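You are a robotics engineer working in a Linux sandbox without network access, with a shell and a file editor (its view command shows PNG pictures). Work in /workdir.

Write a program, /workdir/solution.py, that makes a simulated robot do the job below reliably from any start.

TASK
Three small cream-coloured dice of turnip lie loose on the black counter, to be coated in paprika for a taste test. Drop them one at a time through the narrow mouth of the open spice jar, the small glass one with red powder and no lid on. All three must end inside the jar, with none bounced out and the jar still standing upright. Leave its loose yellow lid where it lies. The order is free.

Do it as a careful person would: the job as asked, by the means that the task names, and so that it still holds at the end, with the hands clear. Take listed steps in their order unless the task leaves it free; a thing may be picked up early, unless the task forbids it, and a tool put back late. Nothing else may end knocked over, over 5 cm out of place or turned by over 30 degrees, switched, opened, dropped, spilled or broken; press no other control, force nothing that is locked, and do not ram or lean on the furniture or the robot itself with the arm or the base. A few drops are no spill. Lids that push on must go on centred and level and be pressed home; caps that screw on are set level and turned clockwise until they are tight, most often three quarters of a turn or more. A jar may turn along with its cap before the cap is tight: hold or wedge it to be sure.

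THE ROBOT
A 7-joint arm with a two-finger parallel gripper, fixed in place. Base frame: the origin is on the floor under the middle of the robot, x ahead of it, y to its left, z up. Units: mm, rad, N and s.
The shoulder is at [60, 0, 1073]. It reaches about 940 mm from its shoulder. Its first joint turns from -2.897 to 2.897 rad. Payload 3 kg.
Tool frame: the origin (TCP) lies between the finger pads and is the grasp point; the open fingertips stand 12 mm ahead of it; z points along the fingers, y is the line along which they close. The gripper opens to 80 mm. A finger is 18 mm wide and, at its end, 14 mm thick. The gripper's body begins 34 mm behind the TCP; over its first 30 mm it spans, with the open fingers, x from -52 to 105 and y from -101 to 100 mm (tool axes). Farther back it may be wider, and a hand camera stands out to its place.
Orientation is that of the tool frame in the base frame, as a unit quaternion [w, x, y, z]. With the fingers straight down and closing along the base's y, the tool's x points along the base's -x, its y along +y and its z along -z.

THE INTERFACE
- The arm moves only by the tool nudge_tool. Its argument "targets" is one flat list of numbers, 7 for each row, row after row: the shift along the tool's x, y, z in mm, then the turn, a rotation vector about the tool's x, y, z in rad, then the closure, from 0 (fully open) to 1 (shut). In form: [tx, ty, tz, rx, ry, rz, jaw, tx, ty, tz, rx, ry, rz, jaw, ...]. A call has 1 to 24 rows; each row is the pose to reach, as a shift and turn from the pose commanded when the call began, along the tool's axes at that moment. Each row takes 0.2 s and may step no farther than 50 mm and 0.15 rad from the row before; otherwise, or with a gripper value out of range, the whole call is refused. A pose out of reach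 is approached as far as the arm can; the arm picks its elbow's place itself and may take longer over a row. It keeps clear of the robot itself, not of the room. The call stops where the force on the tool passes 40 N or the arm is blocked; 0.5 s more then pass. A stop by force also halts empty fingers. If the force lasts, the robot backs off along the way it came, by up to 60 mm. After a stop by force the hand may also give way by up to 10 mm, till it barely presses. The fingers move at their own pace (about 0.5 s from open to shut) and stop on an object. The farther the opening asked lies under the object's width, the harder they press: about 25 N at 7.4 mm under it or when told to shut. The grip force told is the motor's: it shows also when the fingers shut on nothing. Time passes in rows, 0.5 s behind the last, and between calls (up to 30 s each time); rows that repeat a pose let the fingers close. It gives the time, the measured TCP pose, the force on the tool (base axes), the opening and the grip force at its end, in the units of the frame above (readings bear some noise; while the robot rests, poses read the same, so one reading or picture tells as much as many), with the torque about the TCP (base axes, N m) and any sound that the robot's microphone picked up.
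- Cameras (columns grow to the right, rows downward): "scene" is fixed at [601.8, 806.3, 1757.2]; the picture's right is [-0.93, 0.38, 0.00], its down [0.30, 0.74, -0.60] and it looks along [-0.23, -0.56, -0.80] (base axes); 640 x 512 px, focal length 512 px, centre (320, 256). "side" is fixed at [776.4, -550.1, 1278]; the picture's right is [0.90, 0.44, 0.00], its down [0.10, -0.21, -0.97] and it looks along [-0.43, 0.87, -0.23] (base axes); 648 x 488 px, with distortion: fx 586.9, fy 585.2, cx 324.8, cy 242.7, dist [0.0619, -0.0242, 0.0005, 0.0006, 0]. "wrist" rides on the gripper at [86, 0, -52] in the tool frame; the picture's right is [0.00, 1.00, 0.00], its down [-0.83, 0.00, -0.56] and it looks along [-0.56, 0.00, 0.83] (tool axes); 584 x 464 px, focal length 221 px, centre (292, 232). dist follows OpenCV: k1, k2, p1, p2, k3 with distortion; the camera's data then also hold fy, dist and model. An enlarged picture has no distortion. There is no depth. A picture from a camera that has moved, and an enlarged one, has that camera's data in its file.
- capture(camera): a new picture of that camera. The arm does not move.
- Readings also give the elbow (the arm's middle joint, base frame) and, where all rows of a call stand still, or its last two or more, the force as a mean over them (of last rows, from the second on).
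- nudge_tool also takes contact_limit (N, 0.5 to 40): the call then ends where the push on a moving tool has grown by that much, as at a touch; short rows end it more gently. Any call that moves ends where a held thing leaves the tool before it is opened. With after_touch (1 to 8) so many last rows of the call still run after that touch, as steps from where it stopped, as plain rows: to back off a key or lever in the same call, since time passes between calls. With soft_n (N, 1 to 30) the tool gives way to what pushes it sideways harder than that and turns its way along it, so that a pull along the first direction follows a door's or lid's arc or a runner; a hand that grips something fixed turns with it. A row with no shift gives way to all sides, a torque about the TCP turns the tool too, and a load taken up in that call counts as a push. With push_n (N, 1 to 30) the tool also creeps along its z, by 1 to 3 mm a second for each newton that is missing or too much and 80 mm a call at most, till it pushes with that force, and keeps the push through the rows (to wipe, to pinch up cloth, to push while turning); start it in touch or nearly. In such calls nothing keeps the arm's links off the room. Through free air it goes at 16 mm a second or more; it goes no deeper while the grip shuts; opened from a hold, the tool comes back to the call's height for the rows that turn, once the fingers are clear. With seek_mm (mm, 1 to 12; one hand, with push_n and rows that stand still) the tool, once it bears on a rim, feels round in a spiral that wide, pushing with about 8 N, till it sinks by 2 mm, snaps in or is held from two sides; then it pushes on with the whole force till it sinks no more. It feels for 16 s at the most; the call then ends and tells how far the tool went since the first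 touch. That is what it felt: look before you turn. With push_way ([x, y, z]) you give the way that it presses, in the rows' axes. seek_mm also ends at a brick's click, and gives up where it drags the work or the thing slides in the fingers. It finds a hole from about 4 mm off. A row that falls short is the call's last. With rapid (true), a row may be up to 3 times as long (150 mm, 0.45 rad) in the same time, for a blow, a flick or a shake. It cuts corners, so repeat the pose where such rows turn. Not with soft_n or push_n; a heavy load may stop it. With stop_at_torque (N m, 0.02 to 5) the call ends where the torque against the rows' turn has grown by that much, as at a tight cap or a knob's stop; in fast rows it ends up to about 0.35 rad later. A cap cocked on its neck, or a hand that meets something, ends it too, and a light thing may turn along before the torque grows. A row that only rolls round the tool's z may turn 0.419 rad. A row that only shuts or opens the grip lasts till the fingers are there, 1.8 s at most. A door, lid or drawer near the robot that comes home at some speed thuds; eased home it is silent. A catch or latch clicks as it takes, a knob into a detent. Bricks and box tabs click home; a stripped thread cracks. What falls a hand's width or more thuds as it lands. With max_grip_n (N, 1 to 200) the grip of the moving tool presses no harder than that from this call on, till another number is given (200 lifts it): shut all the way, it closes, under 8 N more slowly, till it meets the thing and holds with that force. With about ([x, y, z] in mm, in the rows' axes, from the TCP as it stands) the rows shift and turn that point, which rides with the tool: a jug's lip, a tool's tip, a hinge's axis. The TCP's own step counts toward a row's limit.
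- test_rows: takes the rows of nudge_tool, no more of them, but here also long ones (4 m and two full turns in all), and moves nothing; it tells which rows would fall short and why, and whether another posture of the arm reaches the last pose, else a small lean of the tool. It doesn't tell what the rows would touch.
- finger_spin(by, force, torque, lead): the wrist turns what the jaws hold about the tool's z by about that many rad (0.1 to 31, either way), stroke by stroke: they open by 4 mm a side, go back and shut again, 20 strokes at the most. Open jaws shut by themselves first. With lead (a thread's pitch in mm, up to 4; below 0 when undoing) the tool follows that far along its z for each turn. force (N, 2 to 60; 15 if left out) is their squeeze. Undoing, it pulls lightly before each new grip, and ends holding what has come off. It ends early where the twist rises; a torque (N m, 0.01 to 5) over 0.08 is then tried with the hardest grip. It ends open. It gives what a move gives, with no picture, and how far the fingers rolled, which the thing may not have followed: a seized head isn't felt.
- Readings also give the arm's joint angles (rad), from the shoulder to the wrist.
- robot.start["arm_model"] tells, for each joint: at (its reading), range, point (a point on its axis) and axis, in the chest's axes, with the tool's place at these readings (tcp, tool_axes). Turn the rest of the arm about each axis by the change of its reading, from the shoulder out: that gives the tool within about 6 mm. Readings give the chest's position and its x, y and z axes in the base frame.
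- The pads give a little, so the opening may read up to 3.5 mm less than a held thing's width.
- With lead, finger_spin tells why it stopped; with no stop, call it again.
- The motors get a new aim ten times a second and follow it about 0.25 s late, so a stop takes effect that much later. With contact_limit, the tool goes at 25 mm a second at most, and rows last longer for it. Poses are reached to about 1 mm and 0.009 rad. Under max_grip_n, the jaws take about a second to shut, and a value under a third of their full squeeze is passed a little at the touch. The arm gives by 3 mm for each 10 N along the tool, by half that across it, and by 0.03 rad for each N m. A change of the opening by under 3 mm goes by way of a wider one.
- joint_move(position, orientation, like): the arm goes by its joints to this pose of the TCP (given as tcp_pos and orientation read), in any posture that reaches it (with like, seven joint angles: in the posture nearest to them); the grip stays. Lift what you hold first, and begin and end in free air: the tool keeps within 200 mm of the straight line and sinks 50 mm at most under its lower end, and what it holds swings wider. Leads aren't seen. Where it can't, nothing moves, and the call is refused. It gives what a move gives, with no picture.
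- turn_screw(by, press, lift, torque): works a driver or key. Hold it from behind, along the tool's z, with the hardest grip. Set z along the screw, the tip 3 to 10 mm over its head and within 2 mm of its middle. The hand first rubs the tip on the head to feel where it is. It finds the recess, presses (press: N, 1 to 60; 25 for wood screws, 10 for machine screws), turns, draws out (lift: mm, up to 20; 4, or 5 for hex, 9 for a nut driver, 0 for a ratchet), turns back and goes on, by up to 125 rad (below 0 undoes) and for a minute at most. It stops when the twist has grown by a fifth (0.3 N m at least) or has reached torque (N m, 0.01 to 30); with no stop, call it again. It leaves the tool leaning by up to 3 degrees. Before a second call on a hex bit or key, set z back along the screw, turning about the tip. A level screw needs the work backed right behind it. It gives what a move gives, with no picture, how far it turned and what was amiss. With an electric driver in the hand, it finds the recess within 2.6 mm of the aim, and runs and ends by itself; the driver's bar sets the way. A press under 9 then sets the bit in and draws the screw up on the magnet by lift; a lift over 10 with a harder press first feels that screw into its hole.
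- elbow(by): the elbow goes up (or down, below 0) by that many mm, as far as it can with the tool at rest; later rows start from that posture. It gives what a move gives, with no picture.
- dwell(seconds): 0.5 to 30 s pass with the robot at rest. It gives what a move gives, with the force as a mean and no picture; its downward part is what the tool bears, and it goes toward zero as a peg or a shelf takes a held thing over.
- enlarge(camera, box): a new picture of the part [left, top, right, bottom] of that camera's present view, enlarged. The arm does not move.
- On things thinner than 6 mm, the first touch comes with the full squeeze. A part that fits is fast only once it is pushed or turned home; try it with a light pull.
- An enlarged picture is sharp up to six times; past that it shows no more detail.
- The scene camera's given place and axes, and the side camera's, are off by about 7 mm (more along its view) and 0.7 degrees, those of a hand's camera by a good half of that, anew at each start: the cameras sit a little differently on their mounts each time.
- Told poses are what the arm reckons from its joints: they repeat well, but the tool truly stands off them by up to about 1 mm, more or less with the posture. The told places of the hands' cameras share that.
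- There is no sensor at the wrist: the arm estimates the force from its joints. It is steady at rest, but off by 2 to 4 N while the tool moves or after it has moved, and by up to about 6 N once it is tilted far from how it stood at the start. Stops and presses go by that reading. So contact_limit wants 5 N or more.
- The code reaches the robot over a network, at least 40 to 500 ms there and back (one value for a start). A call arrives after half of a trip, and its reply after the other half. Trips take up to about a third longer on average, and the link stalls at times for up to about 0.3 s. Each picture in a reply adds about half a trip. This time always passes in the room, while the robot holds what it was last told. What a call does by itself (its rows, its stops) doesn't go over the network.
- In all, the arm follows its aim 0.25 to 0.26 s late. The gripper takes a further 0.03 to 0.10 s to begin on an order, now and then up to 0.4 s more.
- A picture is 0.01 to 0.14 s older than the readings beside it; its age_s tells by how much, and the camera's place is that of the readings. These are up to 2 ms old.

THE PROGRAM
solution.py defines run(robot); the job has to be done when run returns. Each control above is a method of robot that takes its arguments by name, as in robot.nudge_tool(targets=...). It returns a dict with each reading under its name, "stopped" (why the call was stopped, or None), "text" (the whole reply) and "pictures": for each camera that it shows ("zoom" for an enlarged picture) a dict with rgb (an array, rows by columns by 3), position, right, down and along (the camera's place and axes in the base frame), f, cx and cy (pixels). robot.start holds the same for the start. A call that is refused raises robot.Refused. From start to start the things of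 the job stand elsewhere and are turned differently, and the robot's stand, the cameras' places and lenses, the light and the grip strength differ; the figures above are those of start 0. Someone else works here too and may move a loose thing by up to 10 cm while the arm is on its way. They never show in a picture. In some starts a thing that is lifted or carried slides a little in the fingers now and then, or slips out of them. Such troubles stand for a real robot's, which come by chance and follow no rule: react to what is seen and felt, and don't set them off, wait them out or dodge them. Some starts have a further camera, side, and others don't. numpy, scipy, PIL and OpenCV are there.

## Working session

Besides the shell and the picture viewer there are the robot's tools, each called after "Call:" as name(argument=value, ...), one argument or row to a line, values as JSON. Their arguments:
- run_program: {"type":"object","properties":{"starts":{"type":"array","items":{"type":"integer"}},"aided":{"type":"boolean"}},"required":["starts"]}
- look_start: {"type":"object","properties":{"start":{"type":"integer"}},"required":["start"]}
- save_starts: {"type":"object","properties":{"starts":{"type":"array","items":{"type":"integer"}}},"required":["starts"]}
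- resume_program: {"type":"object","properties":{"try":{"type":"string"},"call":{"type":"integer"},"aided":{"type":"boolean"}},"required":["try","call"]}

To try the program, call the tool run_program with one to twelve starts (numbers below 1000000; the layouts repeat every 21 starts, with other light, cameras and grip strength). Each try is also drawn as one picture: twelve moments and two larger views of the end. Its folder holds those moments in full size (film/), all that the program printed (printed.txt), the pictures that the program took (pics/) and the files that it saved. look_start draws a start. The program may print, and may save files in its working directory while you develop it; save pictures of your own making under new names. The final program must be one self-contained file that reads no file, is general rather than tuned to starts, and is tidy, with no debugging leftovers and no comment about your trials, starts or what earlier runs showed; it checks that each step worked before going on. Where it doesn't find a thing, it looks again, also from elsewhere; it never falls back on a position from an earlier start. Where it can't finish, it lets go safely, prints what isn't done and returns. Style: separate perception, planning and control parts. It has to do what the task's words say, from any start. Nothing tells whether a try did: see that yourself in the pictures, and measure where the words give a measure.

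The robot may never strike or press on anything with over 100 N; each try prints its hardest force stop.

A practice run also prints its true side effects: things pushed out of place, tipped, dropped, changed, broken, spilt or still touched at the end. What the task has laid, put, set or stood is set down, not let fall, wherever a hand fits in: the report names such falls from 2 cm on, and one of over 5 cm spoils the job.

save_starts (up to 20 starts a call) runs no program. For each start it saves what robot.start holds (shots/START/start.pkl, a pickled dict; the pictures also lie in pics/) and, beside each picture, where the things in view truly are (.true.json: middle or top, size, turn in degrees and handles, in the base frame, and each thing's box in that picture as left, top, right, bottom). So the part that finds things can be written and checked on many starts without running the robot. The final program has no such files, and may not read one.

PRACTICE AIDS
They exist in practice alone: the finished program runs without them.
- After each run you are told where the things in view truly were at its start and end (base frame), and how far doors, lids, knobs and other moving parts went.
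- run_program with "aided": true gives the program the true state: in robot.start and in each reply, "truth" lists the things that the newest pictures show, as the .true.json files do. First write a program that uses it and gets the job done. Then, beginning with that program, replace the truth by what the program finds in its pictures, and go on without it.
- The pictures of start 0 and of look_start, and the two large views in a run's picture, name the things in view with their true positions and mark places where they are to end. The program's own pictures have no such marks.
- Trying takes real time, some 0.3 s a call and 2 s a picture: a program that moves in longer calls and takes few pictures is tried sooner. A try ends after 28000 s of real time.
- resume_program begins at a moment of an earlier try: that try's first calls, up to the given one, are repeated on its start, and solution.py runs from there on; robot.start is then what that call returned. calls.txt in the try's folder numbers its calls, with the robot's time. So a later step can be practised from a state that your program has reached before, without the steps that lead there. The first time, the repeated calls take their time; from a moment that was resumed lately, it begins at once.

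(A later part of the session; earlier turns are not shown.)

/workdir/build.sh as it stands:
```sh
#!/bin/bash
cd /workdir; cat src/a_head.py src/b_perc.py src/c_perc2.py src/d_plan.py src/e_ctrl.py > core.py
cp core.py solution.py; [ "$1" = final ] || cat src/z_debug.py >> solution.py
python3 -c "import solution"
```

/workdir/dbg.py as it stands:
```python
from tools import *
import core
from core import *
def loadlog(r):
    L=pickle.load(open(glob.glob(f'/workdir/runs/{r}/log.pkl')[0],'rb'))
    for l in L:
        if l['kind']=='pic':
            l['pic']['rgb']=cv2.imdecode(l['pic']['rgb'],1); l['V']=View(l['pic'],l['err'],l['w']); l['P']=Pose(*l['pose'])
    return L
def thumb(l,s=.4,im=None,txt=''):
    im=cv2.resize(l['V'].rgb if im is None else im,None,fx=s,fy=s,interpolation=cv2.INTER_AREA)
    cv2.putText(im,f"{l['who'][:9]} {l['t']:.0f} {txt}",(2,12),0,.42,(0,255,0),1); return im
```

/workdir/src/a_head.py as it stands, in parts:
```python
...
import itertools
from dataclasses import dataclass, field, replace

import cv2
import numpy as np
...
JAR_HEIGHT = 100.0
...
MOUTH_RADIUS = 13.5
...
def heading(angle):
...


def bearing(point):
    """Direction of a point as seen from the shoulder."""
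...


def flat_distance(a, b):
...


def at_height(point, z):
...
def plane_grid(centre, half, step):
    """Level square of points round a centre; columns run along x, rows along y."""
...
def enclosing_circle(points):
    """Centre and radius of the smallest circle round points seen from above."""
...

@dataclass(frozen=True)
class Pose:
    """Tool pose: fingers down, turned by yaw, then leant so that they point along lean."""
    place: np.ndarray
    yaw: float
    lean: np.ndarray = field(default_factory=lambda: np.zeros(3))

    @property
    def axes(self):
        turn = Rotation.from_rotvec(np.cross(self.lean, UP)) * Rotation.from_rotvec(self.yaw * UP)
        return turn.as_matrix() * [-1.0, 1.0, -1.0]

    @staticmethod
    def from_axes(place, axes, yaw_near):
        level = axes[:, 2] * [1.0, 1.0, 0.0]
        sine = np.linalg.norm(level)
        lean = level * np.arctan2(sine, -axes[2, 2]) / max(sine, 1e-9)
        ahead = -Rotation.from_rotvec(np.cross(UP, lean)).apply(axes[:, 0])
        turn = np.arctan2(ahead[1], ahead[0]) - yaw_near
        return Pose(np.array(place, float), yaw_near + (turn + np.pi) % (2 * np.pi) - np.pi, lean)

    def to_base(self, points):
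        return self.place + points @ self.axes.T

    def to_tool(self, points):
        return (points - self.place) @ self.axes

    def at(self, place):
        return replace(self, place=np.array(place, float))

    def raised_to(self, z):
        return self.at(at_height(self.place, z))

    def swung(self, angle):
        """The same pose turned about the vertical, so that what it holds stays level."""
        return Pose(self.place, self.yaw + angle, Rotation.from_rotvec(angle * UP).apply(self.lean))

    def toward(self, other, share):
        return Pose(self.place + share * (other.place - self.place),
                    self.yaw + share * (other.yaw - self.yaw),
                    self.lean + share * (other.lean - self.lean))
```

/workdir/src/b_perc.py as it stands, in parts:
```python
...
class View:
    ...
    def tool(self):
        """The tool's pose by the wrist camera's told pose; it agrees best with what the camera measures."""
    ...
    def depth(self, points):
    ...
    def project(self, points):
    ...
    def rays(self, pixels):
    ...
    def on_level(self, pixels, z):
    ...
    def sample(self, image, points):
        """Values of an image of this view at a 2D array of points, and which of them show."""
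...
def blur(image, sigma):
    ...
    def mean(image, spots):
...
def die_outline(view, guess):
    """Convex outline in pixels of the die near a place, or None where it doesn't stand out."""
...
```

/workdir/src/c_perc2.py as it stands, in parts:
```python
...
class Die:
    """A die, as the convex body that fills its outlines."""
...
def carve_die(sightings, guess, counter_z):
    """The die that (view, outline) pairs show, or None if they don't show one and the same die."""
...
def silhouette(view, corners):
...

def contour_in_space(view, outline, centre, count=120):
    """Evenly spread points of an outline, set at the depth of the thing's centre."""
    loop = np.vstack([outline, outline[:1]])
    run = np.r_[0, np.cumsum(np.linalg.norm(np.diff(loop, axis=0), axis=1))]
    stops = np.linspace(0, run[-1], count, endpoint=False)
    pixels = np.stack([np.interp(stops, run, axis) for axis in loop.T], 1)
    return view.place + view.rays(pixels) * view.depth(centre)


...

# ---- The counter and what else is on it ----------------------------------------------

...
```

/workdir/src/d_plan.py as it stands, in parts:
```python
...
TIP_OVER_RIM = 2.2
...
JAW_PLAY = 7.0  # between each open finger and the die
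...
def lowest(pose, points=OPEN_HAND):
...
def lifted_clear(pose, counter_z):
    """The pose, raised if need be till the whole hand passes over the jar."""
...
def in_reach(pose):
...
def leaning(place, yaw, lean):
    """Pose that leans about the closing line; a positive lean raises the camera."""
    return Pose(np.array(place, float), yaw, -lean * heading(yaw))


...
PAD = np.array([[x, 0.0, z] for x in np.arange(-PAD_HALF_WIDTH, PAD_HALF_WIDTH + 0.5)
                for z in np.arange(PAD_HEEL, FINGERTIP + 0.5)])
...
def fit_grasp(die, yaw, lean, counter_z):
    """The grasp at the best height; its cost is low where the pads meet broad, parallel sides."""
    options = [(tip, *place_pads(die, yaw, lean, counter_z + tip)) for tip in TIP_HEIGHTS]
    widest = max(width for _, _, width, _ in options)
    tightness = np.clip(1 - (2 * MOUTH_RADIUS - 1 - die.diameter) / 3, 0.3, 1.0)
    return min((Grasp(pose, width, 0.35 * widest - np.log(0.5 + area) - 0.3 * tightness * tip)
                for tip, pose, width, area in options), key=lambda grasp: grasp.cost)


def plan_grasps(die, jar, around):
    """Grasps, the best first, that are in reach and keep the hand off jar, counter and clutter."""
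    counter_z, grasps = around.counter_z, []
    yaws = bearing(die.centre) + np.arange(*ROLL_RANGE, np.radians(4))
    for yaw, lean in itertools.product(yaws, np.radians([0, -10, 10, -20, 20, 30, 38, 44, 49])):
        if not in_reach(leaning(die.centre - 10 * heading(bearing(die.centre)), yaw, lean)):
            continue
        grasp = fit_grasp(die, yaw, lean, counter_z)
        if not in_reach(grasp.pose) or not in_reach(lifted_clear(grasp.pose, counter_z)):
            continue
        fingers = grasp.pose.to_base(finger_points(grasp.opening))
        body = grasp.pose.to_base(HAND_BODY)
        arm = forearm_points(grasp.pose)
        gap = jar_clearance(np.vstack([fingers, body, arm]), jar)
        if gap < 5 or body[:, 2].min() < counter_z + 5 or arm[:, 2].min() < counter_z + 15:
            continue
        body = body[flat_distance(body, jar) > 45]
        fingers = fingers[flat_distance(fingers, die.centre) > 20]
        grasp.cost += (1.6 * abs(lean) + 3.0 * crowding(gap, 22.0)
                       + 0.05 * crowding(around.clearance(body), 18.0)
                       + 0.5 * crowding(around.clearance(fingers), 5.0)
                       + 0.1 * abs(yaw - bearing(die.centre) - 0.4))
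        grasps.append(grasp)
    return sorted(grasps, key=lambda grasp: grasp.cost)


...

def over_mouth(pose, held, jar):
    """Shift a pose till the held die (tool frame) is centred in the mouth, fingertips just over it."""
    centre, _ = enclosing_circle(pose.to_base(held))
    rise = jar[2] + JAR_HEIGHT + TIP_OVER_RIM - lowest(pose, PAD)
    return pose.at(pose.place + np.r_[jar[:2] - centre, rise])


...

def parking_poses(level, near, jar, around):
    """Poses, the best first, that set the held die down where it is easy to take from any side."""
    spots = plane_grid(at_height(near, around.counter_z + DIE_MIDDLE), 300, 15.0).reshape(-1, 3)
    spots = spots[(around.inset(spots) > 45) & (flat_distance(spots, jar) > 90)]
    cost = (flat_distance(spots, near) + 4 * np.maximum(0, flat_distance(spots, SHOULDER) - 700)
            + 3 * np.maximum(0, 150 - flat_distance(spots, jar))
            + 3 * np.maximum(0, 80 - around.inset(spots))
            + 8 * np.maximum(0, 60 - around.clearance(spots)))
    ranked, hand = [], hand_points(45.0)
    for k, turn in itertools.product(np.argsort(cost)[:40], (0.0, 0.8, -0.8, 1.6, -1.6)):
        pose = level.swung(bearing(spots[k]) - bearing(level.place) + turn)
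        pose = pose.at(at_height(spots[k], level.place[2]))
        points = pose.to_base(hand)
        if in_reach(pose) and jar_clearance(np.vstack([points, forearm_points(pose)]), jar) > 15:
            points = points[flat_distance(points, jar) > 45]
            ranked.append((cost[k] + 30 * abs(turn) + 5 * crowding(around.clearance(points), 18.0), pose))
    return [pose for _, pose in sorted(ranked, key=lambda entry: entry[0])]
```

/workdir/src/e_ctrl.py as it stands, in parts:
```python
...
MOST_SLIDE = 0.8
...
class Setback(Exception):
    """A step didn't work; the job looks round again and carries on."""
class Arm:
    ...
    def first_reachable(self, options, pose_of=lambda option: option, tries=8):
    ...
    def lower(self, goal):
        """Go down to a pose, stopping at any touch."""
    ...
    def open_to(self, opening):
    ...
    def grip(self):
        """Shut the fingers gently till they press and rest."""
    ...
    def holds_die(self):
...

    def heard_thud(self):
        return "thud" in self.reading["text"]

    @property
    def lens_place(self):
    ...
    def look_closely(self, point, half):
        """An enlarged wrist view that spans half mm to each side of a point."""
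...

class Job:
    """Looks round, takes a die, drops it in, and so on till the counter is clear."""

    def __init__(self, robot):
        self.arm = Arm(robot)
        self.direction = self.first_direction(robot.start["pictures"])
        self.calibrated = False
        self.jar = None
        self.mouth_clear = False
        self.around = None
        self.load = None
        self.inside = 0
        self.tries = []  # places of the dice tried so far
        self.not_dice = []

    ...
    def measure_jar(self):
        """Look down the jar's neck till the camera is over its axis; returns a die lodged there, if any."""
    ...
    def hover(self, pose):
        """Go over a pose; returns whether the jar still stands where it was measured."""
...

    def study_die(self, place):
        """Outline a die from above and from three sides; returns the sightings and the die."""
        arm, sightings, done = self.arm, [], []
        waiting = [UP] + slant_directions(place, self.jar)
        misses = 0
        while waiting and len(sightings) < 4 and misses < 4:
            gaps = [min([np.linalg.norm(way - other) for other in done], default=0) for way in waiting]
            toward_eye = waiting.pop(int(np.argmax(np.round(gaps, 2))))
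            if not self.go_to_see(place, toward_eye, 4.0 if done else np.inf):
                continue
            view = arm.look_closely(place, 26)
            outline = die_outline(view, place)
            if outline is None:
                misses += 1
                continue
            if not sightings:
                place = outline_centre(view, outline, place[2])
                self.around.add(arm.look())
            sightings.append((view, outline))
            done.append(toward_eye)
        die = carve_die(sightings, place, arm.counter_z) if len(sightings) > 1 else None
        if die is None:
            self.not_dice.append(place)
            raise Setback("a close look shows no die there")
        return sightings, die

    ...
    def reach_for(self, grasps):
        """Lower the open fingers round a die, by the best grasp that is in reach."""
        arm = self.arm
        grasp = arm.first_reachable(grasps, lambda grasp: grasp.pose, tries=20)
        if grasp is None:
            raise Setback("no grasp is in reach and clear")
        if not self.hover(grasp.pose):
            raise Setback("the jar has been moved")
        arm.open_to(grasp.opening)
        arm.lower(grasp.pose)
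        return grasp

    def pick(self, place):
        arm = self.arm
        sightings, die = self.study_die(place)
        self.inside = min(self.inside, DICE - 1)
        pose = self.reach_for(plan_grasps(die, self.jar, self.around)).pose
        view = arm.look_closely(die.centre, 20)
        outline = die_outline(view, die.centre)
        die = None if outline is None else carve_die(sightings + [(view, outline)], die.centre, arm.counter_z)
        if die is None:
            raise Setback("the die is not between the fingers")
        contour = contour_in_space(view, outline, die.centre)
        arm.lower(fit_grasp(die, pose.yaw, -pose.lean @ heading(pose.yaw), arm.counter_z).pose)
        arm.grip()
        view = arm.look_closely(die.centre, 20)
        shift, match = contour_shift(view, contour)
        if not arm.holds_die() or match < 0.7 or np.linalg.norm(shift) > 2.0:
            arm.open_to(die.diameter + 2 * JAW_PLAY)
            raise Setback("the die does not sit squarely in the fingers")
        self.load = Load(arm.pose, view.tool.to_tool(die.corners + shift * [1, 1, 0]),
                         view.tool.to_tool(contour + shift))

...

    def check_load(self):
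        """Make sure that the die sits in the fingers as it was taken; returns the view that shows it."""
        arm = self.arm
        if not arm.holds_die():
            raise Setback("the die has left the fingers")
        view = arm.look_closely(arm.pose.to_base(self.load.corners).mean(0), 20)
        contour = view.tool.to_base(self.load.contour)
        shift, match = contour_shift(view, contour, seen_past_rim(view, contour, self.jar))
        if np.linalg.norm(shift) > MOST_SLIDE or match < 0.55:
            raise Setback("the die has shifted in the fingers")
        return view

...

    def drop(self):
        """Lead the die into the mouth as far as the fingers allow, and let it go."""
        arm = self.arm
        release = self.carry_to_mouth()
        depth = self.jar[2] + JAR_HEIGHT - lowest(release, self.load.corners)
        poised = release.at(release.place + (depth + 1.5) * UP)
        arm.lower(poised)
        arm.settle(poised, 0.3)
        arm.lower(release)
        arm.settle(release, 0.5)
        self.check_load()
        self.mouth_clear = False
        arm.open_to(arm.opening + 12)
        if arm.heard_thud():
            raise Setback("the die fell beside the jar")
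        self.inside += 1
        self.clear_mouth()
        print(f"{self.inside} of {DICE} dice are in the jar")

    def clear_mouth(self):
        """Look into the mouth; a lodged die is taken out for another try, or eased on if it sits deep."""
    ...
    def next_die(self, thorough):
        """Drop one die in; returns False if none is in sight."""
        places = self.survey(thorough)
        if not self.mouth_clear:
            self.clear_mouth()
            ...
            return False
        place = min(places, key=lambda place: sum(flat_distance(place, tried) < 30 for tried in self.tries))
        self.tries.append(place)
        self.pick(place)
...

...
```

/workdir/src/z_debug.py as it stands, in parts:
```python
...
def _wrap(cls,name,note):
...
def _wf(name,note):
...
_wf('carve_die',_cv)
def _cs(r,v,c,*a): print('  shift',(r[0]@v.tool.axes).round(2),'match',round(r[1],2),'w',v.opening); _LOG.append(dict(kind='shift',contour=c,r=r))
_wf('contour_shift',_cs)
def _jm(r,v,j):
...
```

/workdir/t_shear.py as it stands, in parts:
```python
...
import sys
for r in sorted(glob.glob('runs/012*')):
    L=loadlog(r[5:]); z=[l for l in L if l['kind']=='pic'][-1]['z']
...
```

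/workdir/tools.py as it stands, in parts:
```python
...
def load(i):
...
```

View /workdir/pics/a.png

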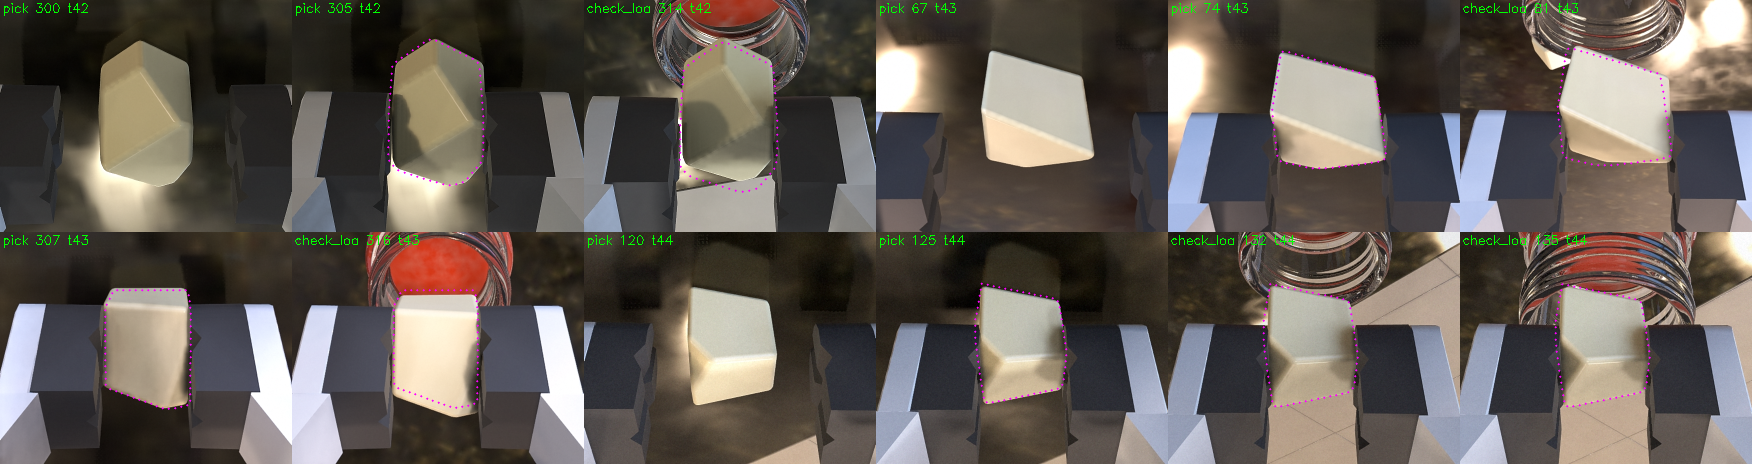

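```bash
cd /workdir; head -5 runs/012_start52/printed.txt; python3 - <<'E'
def sub(s,a,b):
    assert s.count(a)==1,(a,s.count(a)); return s.replace(a,b)
s=open('src/a_head.py').read()
s=sub(s,"from dataclasses import dataclass, field, replace\n","from dataclasses import dataclass, field, replace\nfrom functools import cached_property\n")
s=sub(s,"    @property\n    def axes","    @cached_property\n    def axes")
s=sub(s,'''    def toward(self, other''','''    def tipped(self, angle):
        """The same pose leant about the closing line; a positive angle raises the camera."""
        return replace(self, lean=self.lean - angle * heading(self.yaw))

    def toward(self, other''')
open('src/a_head.py','w').write(s)

s=open('src/c_perc2.py').read()
a=s.index('def contour_in_space'); b=s.index('# ---- The counter and what else')
s=s[:a]+'''def base_of(die):
    """Corners of the slice of a die that lies next to the counter."""
    floor = die.corners[:, 2].min()
    faces = np.vstack([die.faces, [0, 0, 1, -floor - 1.0]])
    return HalfspaceIntersection(faces, at_height(die.centre, floor + 0.5)).intersections


# ---- The die in the fingers ----------------------------------------------------------

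def edge_crossing(view, marks, shifts, softness):
    """Steepness of the picture across marks (pairs of points along an edge), for shifts in space."""
    along = view.project(marks[:, 1]) - view.project(marks[:, 0])
    along /= np.linalg.norm(along, axis=1, keepdims=True)
    sigma = softness * view.focal / view.depth(marks[0, 0])
    down, right = (view.sample(slope, marks[:, 0] + shifts)[0]
                   for slope in np.gradient(blur(view.rgb, sigma), axis=(0, 1)))
    return sigma * np.linalg.norm(right * along[:, 1:] - down * along[:, :1], axis=-1)


def edge_marks(view, die, count=120):
    """Marks on the edges that a view shows along a die's outline, or None if it isn't there."""
    outline = silhouette(view, die.corners)
    loop = np.vstack([outline, outline[:1]])
    run = np.r_[0, np.cumsum(np.linalg.norm(np.diff(loop, axis=0), axis=1))]
    stops = np.linspace(0, run[-1], count, endpoint=False)[:, None] + [0, 4]
    pixels = np.stack([np.interp(stops, run, axis, period=run[-1]) for axis in loop.T], -1)
    marks = view.place + view.rays(pixels) * view.depth(die.centre)
    inward = marks.mean((0, 1)) - marks[:, 0]
    shifts = np.arange(-0.8, 2.5, 0.05)[:, None, None] * inward / np.linalg.norm(inward, axis=1, keepdims=True)
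    crossing = edge_crossing(view, marks, shifts, 0.12)
    crisp = crossing.max(0) > np.maximum(7, 3 * np.median(crossing, 0))
    marks += shifts[crossing.argmax(0), np.arange(count), None]
    return marks[crisp] if crisp.mean() > 0.55 else None


def marks_shift(view, marks):
    """The shift across the line of sight that lays marks on edges, and the share that then lie on one."""
    sight = marks.mean((0, 1)) - view.place
    across = np.stack([view.axes[:, 0], np.cross(sight / np.linalg.norm(sight), view.axes[:, 0])])
    shifts = plane_grid(np.zeros(3), 5, 0.1)[..., :2].reshape(-1, 2) @ across
    crossing = edge_crossing(view, marks, shifts[:, None], 0.3)
    best = (crossing / (crossing + 30)).mean(1).argmax()
    return shifts[best], (crossing[best] > 8).mean()


def seen_past_rim(view, marks, jar):
    """Those marks on a die in the jar's mouth that its near wall doesn't hide."""
    crossings = view.on_level(view.project(marks[:, 0]), jar[2] + JAR_HEIGHT)
    behind = view.depth(crossings) > view.depth(marks[:, 0]) - 2
    return marks[behind | (flat_distance(crossings, jar) < MOUTH_RADIUS - 2)]


'''+s[b:]
open('src/c_perc2.py','w').write(s)

s=open('src/d_plan.py').read()
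s=sub(s,'''    """Pose that leans about the closing line; a positive lean raises the camera."""
    return Pose(np.array(place, float), yaw, -lean * heading(yaw))''','''    return Pose(np.array(place, float), yaw).tipped(lean)''')
s=sub(s,"np.clip(1 - (2 * MOUTH_RADIUS - 1 - die.diameter) / 3, 0.3, 1.0)","np.interp(2 * MOUTH_RADIUS - die.diameter, [1.3, 2.5], [1.0, 0.15])")
s=sub(s,'''def plan_grasps(die, jar, around):
    """Grasps, the best first, that are in reach and keep the hand off jar, counter and clutter."""''','''def plan_grasps(die, jar, around, tried):
    """Grasps, the best first, that keep the hand off jar, counter and clutter and differ from tried poses."""''')
s=sub(s,'''    counter_z, grasps = around.counter_z, []
''','''    counter_z, grasps = around.counter_z, []
    tried = np.array([pose.yaw for pose in tried if flat_distance(pose.place, die.centre) < 25])
''')
s=sub(s,'''                       + 0.1 * abs(yaw - bearing(die.centre) - 0.4))''','''                       + 0.1 * abs(yaw - bearing(die.centre) - 0.4)
                       + 1.5 * (abs(tried - yaw) < 0.25).sum())''')
a=s.index('def over_mouth'); b=s.index('def parking_poses')
s=s[:a]+'''@dataclass
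class Load:
    """The die in the fingers; its points are in the tool frame."""
    level: Pose  # a pose in which it lies flat on the counter
    corners: np.ndarray = None
    base: np.ndarray = None
    marks: np.ndarray = None

    def moved(self, shift):
        return Load(self.level, self.corners + shift, self.base + shift, self.marks + shift)


def over_mouth(pose, load, jar):
    """Shift a pose till the die, and its base most of all, is centred in the mouth, fingertips just over it."""
    whole, base = (enclosing_circle(pose.to_base(points))[0] for points in (load.corners, load.base))
    rise = jar[2] + JAR_HEIGHT + TIP_OVER_RIM - lowest(pose, PAD)
    return pose.at(pose.place + np.r_[jar[:2] - (0.3 * whole + 0.7 * base), rise])


def wedging_risk(pose, load):
    """By how much the die outgrows the mouth if it tips a little either way as it goes in."""
    radius = max(enclosing_circle(pose.tipped(tip).to_base(load.corners))[1] for tip in (-0.14, 0.0, 0.14))
    return max(2 * (radius - MOUTH_RADIUS) + 0.8, 0.0)


def drop_poses(load, jar, now):
    """Release poses, the best first; the die is tipped the way that it passes the neck most easily."""
    ranked = []
    yaws = np.r_[now.yaw, bearing(jar) + np.arange(-1.75, 3.4, 0.25)]
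    for tip in (0.0, -0.07, 0.07, -0.14, 0.14, -0.3, 0.3):
        tipped = load.level.tipped(tip)
        cost = 6 * wedging_risk(tipped, load) + 8 * abs(tip) + 30 * tip ** 2
        for yaw in yaws:
            pose = over_mouth(tipped.swung(yaw - tipped.yaw), load, jar)
            if in_reach(pose) and in_reach(lifted_clear(pose, jar[2])):
                ranked.append((cost + abs(yaw - now.yaw), pose))
    return [pose for _, pose in sorted(ranked, key=lambda entry: entry[0])]


'''+s[b:]
open('src/d_plan.py','w').write(s)

s=open('src/e_ctrl.py').read()
a=s.index('@dataclass\nclass Load'); b=s.index('class Job:')
s=s[:a]+s[b:]
s=sub(s,'''    def heard_thud(self):
        return "thud" in self.reading["text"]

''','')
s=sub(s,'''        if arm.heard_thud():
            raise Setback("the die fell beside the jar")
''','')
s=sub(s,'''        self.tries = []  # places of the dice tried so far
''','''        self.tried_places = []
        self.tried_grasps = []
        self.regrasps = 0  # since the last die went in
''')
s=sub(s,'''        place = min(places, key=lambda place: sum(flat_distance(place, tried) < 30 for tried in self.tries))
        self.tries.append(place)''','''        place = min(places, key=lambda p: sum(flat_distance(p, tried) < 30 for tried in self.tried_places))
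        self.tried_places.append(place)''')
a=s.index('        pose = self.reach_for(plan_grasps'); b=s.index('    def drop(self)')
s=s[:a]+'''        pose = self.reach_for(plan_grasps(die, self.jar, self.around, self.tried_grasps))
        view = arm.look_closely(die.centre, 20)
        outline = die_outline(view, die.centre)
        if outline is not None:
            die = carve_die(sightings + [(view, outline)], die.centre, arm.counter_z)
        marks = die and edge_marks(view, die)
        if marks is None:
            raise Setback("the die is not between the fingers")
        arm.lower(fit_grasp(die, pose.yaw, -pose.lean @ heading(pose.yaw), arm.counter_z).pose)
        arm.grip()
        view = arm.look_closely(die.centre, 20)
        shift, match = marks_shift(view, marks)
        if not arm.holds_die() or match < 0.6 or np.linalg.norm(shift) > 2.0:
            arm.open_to(die.diameter + 2 * JAW_PLAY)
            raise Setback("the die does not sit squarely in the fingers")
        slid = shift * [1, 1, 0]
        self.load = Load(arm.pose, *map(view.tool.to_tool, (die.corners + slid, base_of(die) + slid, marks + shift)))

    # ---- Dropping it in ----

    def check_load(self):
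        """Follow the die's small shifts in the fingers and refuse larger ones; returns the view."""
        arm = self.arm
        if not arm.holds_die():
            raise Setback("the die has left the fingers")
        view = arm.look_closely(arm.pose.to_base(self.load.corners).mean(0), 20)
        shift, match = marks_shift(view, seen_past_rim(view, view.tool.to_base(self.load.marks), self.jar))
        x, y, z = shift @ view.tool.axes
        if np.hypot(np.hypot(x, z), y / 2) > MOST_SLIDE * (1 + 0.5 * self.regrasps) or match < 0.5:
            self.regrasps += 1
            raise Setback("the die has shifted in the fingers")
        self.load = self.load.moved(np.array([x, y, z]))
        return view

    def carry_to_mouth(self):
        """Bring the die over the jar; returns the pose in which to let go."""
        arm = self.arm
        for _ in range(3):
            if self.measure_jar() is not None:
                raise Setback("the jar's mouth is blocked")
            release = arm.first_reachable(drop_poses(self.load, self.jar, arm.aim))
            if release is None:
                raise Setback("the jar's mouth is out of reach")
            if self.hover(release):
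                reading_error = arm.pose.place - self.check_load().tool.place
                release = over_mouth(release, self.load, self.jar)
                return release.at(release.place + reading_error * [1, 1, 0])
        raise Setback("the jar does not stay put")

'''+s[b:]
s=sub(s,'''        """Lower the open fingers round a die, by the best grasp that is in reach."""''','''        """Lower the open fingers round a die, by the best grasp that is in reach; returns its pose."""''')
s=sub(s,'''        arm.open_to(grasp.opening)
        arm.lower(grasp.pose)
        return grasp
''','''        self.tried_grasps.append(grasp.pose)
        arm.open_to(grasp.opening)
        arm.lower(grasp.pose)
        return grasp.pose
''')
s=sub(s,'''        self.clear_mouth()
        print(f"{self.inside}''','''        self.clear_mouth()
        self.regrasps = 0
        print(f"{self.inside}''')
open('src/e_ctrl.py','w').write(s)
s=open('src/z_debug.py').read()
s=sub(s,"contour=c,","contour=c[:,0],"); s=sub(s,"_wf('contour_shift',_cs)","""_wf('marks_shift',_cs)
_wf('edge_marks',lambda r,*a: print('  marks',None if r is None else len(r)))
_wrap(Job,'carry_to_mouth',lambda s,r: print('  tip',round(np.degrees(-r.lean@heading(r.yaw)+s.load.level.lean@heading(s.load.level.yaw))),'risk',round(wedging_risk(s.load.level,s.load),2),round(wedging_risk(r,s.load),2),'depth',round(s.jar[2]+100-lowest(r,s.load.base),1)))""")
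open('src/z_debug.py','w').write(s)
E
./build.sh; cat > t_trk.py <<'E'
from dbg import *
import time,sys
np.set_printoptions(precision=1,suppress=True)
for r in sorted(glob.glob('runs/012*')):
    L=loadlog(r[5:]); C=None; st=0
    for k,l in enumerate(L):
        if l['kind']=='die':
            if l['n']<5 and st!=1: die=Die(l['corners'],l['faces'],l['centre'],25); st=0
            continue
        if l['kind']!='pic': continue
        if l['who']=='study_die': st=0
        if l['t']>400 or not l['zoom'] or l['who'] not in('pick','check_load'): continue
        V=l['V']
        if st==0:
            M=edge_marks(V,die); st=1; print(); print(r[-2:],round(l['t']),None if M is None else len(M),[edge_marks(V,Die(die.corners+d,None,die.centre+d,25)) is None for d in (4*heading(0),4*heading(2),8*heading(4))].count(False),end=' | ')
        elif st==1:
            s,q=marks_shift(V,M); C=V.tool.to_tool(M+s); st=2; print(s@V.tool.axes,round(q,2),end=' | ')
        else:
            c=V.tool.to_base(C); s,q=marks_shift(V,seen_past_rim(V,c,at_height(c.mean((0,1)),l['z']))); C=C+s@V.tool.axes; print(s@V.tool.axes,round(q,2),end=' | ')
E
python3 t_trk.py
```

```text
  cal [ 3.5  0.1 -6.4] [-0.13  0.01 -0.52] 910.92
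  survey t 31.9 jar [230. 590.] [[312.0, 754.0], [33.0, 777.0], [80.0, 904.0]]
  carve 4 ([312.9, 754.9], 26.3)
setback: the die is not between the fingers
  survey t 81.9 jar [228. 589.] [[32.0, 777.0], [78.0, 906.0], [312.0, 754.0]]

42 53 96 0 | [-0.1  0.9 -0.2] 0.99 | [ 0. -0.  0.] 0.99 | [-0.2  0.1 -0.2] 0.99 | 
42 128 107 1 | [-0.1  0.1 -0.2] 1.0 | [ 0. -0.  0.] 0.99 | [ 0. -0.  0.] 0.93 | 
42 181 114 1 | 
42 234 112 0 | [-0.3  0.  -0.4] 0.99 | [ 0.1 -0.   0.1] 0.84 | [ 0. -0.  0.] 0.97 | 
42 300 114 1 | [0.1 0.5 0.1] 0.84 | [ 1.  -0.   1.5] 0.84 | 
42 366 114 0 | [-0.  -0.4  0. ] 0.89 | [-0.1  0.  -0.1] 0.91 | [0.1 0.1 0.1] 0.9 | 
43 67 94 0 | [ 0.1 -0.3  0.1] 0.96 | [0.2 0.9 0.2] 0.83 | 
43 144 102 0 | [ 0.1 -0.2  0.2] 0.96 | [ 0.   0.2 -0. ] 0.88 | [ 0. -0.  0.] 0.93 | 
43 218 99 0 | [-0.1 -0.3 -0.1] 0.93 | [ 0.   0.1 -0. ] 0.98 | [-0.  -0.1  0. ] 0.93 | 
43 300 120 1 | [ 0.2 -0.2  0.3] 0.98 | [-0.7 -0.3 -1. ] 0.97 | 
43 380 108 1 | [ 0.   0.2 -0. ] 1.0 | [ 0. -0.  0.] 0.95 | 
44 60 94 1 | [-0.2  0.3 -0.3] 0.96 | [0.  0.1 0. ] 0.93 | [-0.  -0.1 -0. ] 0.92 | 
44 120 92 1 | [-0.1  0.1 -0.1] 0.91 | [-0.1  0.  -0.2] 0.76 | [ 0.2 -0.   0.2] 0.78 | 
44 185 89 0 | [-0.1  0.  -0.1] 0.99 | [-0.1  0.1 -0.1] 0.98 | [ 0.1 -0.1  0.1] 0.98 | 
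50 64 96 0 | [-0.   0.1 -0. ] 1.0 | [ 0. -0.  0.] 1.0 | [ 0. -0.  0.] 1.0 | 
50 128 93 0 | [-0.1 -0.1 -0.1] 0.92 | [-0.3 -0.5 -0.4] 0.95 | [-0.5  0.5 -0.6] 0.71 | 
50 212 90 1 | [ 0.  -0.2  0. ] 0.9 | [-0.1  0.1 -0.1] 0.86 | [ 0. -0.  0.] 0.74 | 
50 274 120 1 | [-0.2 -1.1 -0.2] 0.94 | [0.1 0.1 0.1] 0.96 | [ 0. -0.  0.] 0.97 | 
52 68 87 0 | 
52 119 96 0 | [-0.1  0.4 -0.1] 0.96 | [-0.  -0.1 -0. ] 0.91 | [ 0. -0.  0.] 0.85 | 
52 198 120 0 | [-0.1 -0.3 -0.1] 0.96 | [ 0.1 -0.   0.1] 0.97 | [ 0. -0.  0.] 0.98 | 
52 281 86 0 | 
52 329 90 0 | 
52 378 79 0 | 
53 76 96 1 | [-0.1  0.3 -0.2] 0.85 | [0.  0.1 0. ] 1.0 | [ 0.1 -0.1  0.2] 0.89 | 
53 160 115 0 | [ 0.1 -0.3  0.1] 0.95 | [ 0. -0.  0.] 0.9 | [ 0. -0.  0.] 0.86 | 
53 239 120 1 | [ 0. -0.  0.] 0.98 | [-0.  -0.1 -0. ] 0.98 | [ 0.2 -0.   0.3] 0.77 | 
53 346 109 0 | [0.  0.5 0. ] 0.89 | [ 0. -0.  0.] 0.89 | [-0.2  0.1 -0.2] 0.86 | 
```

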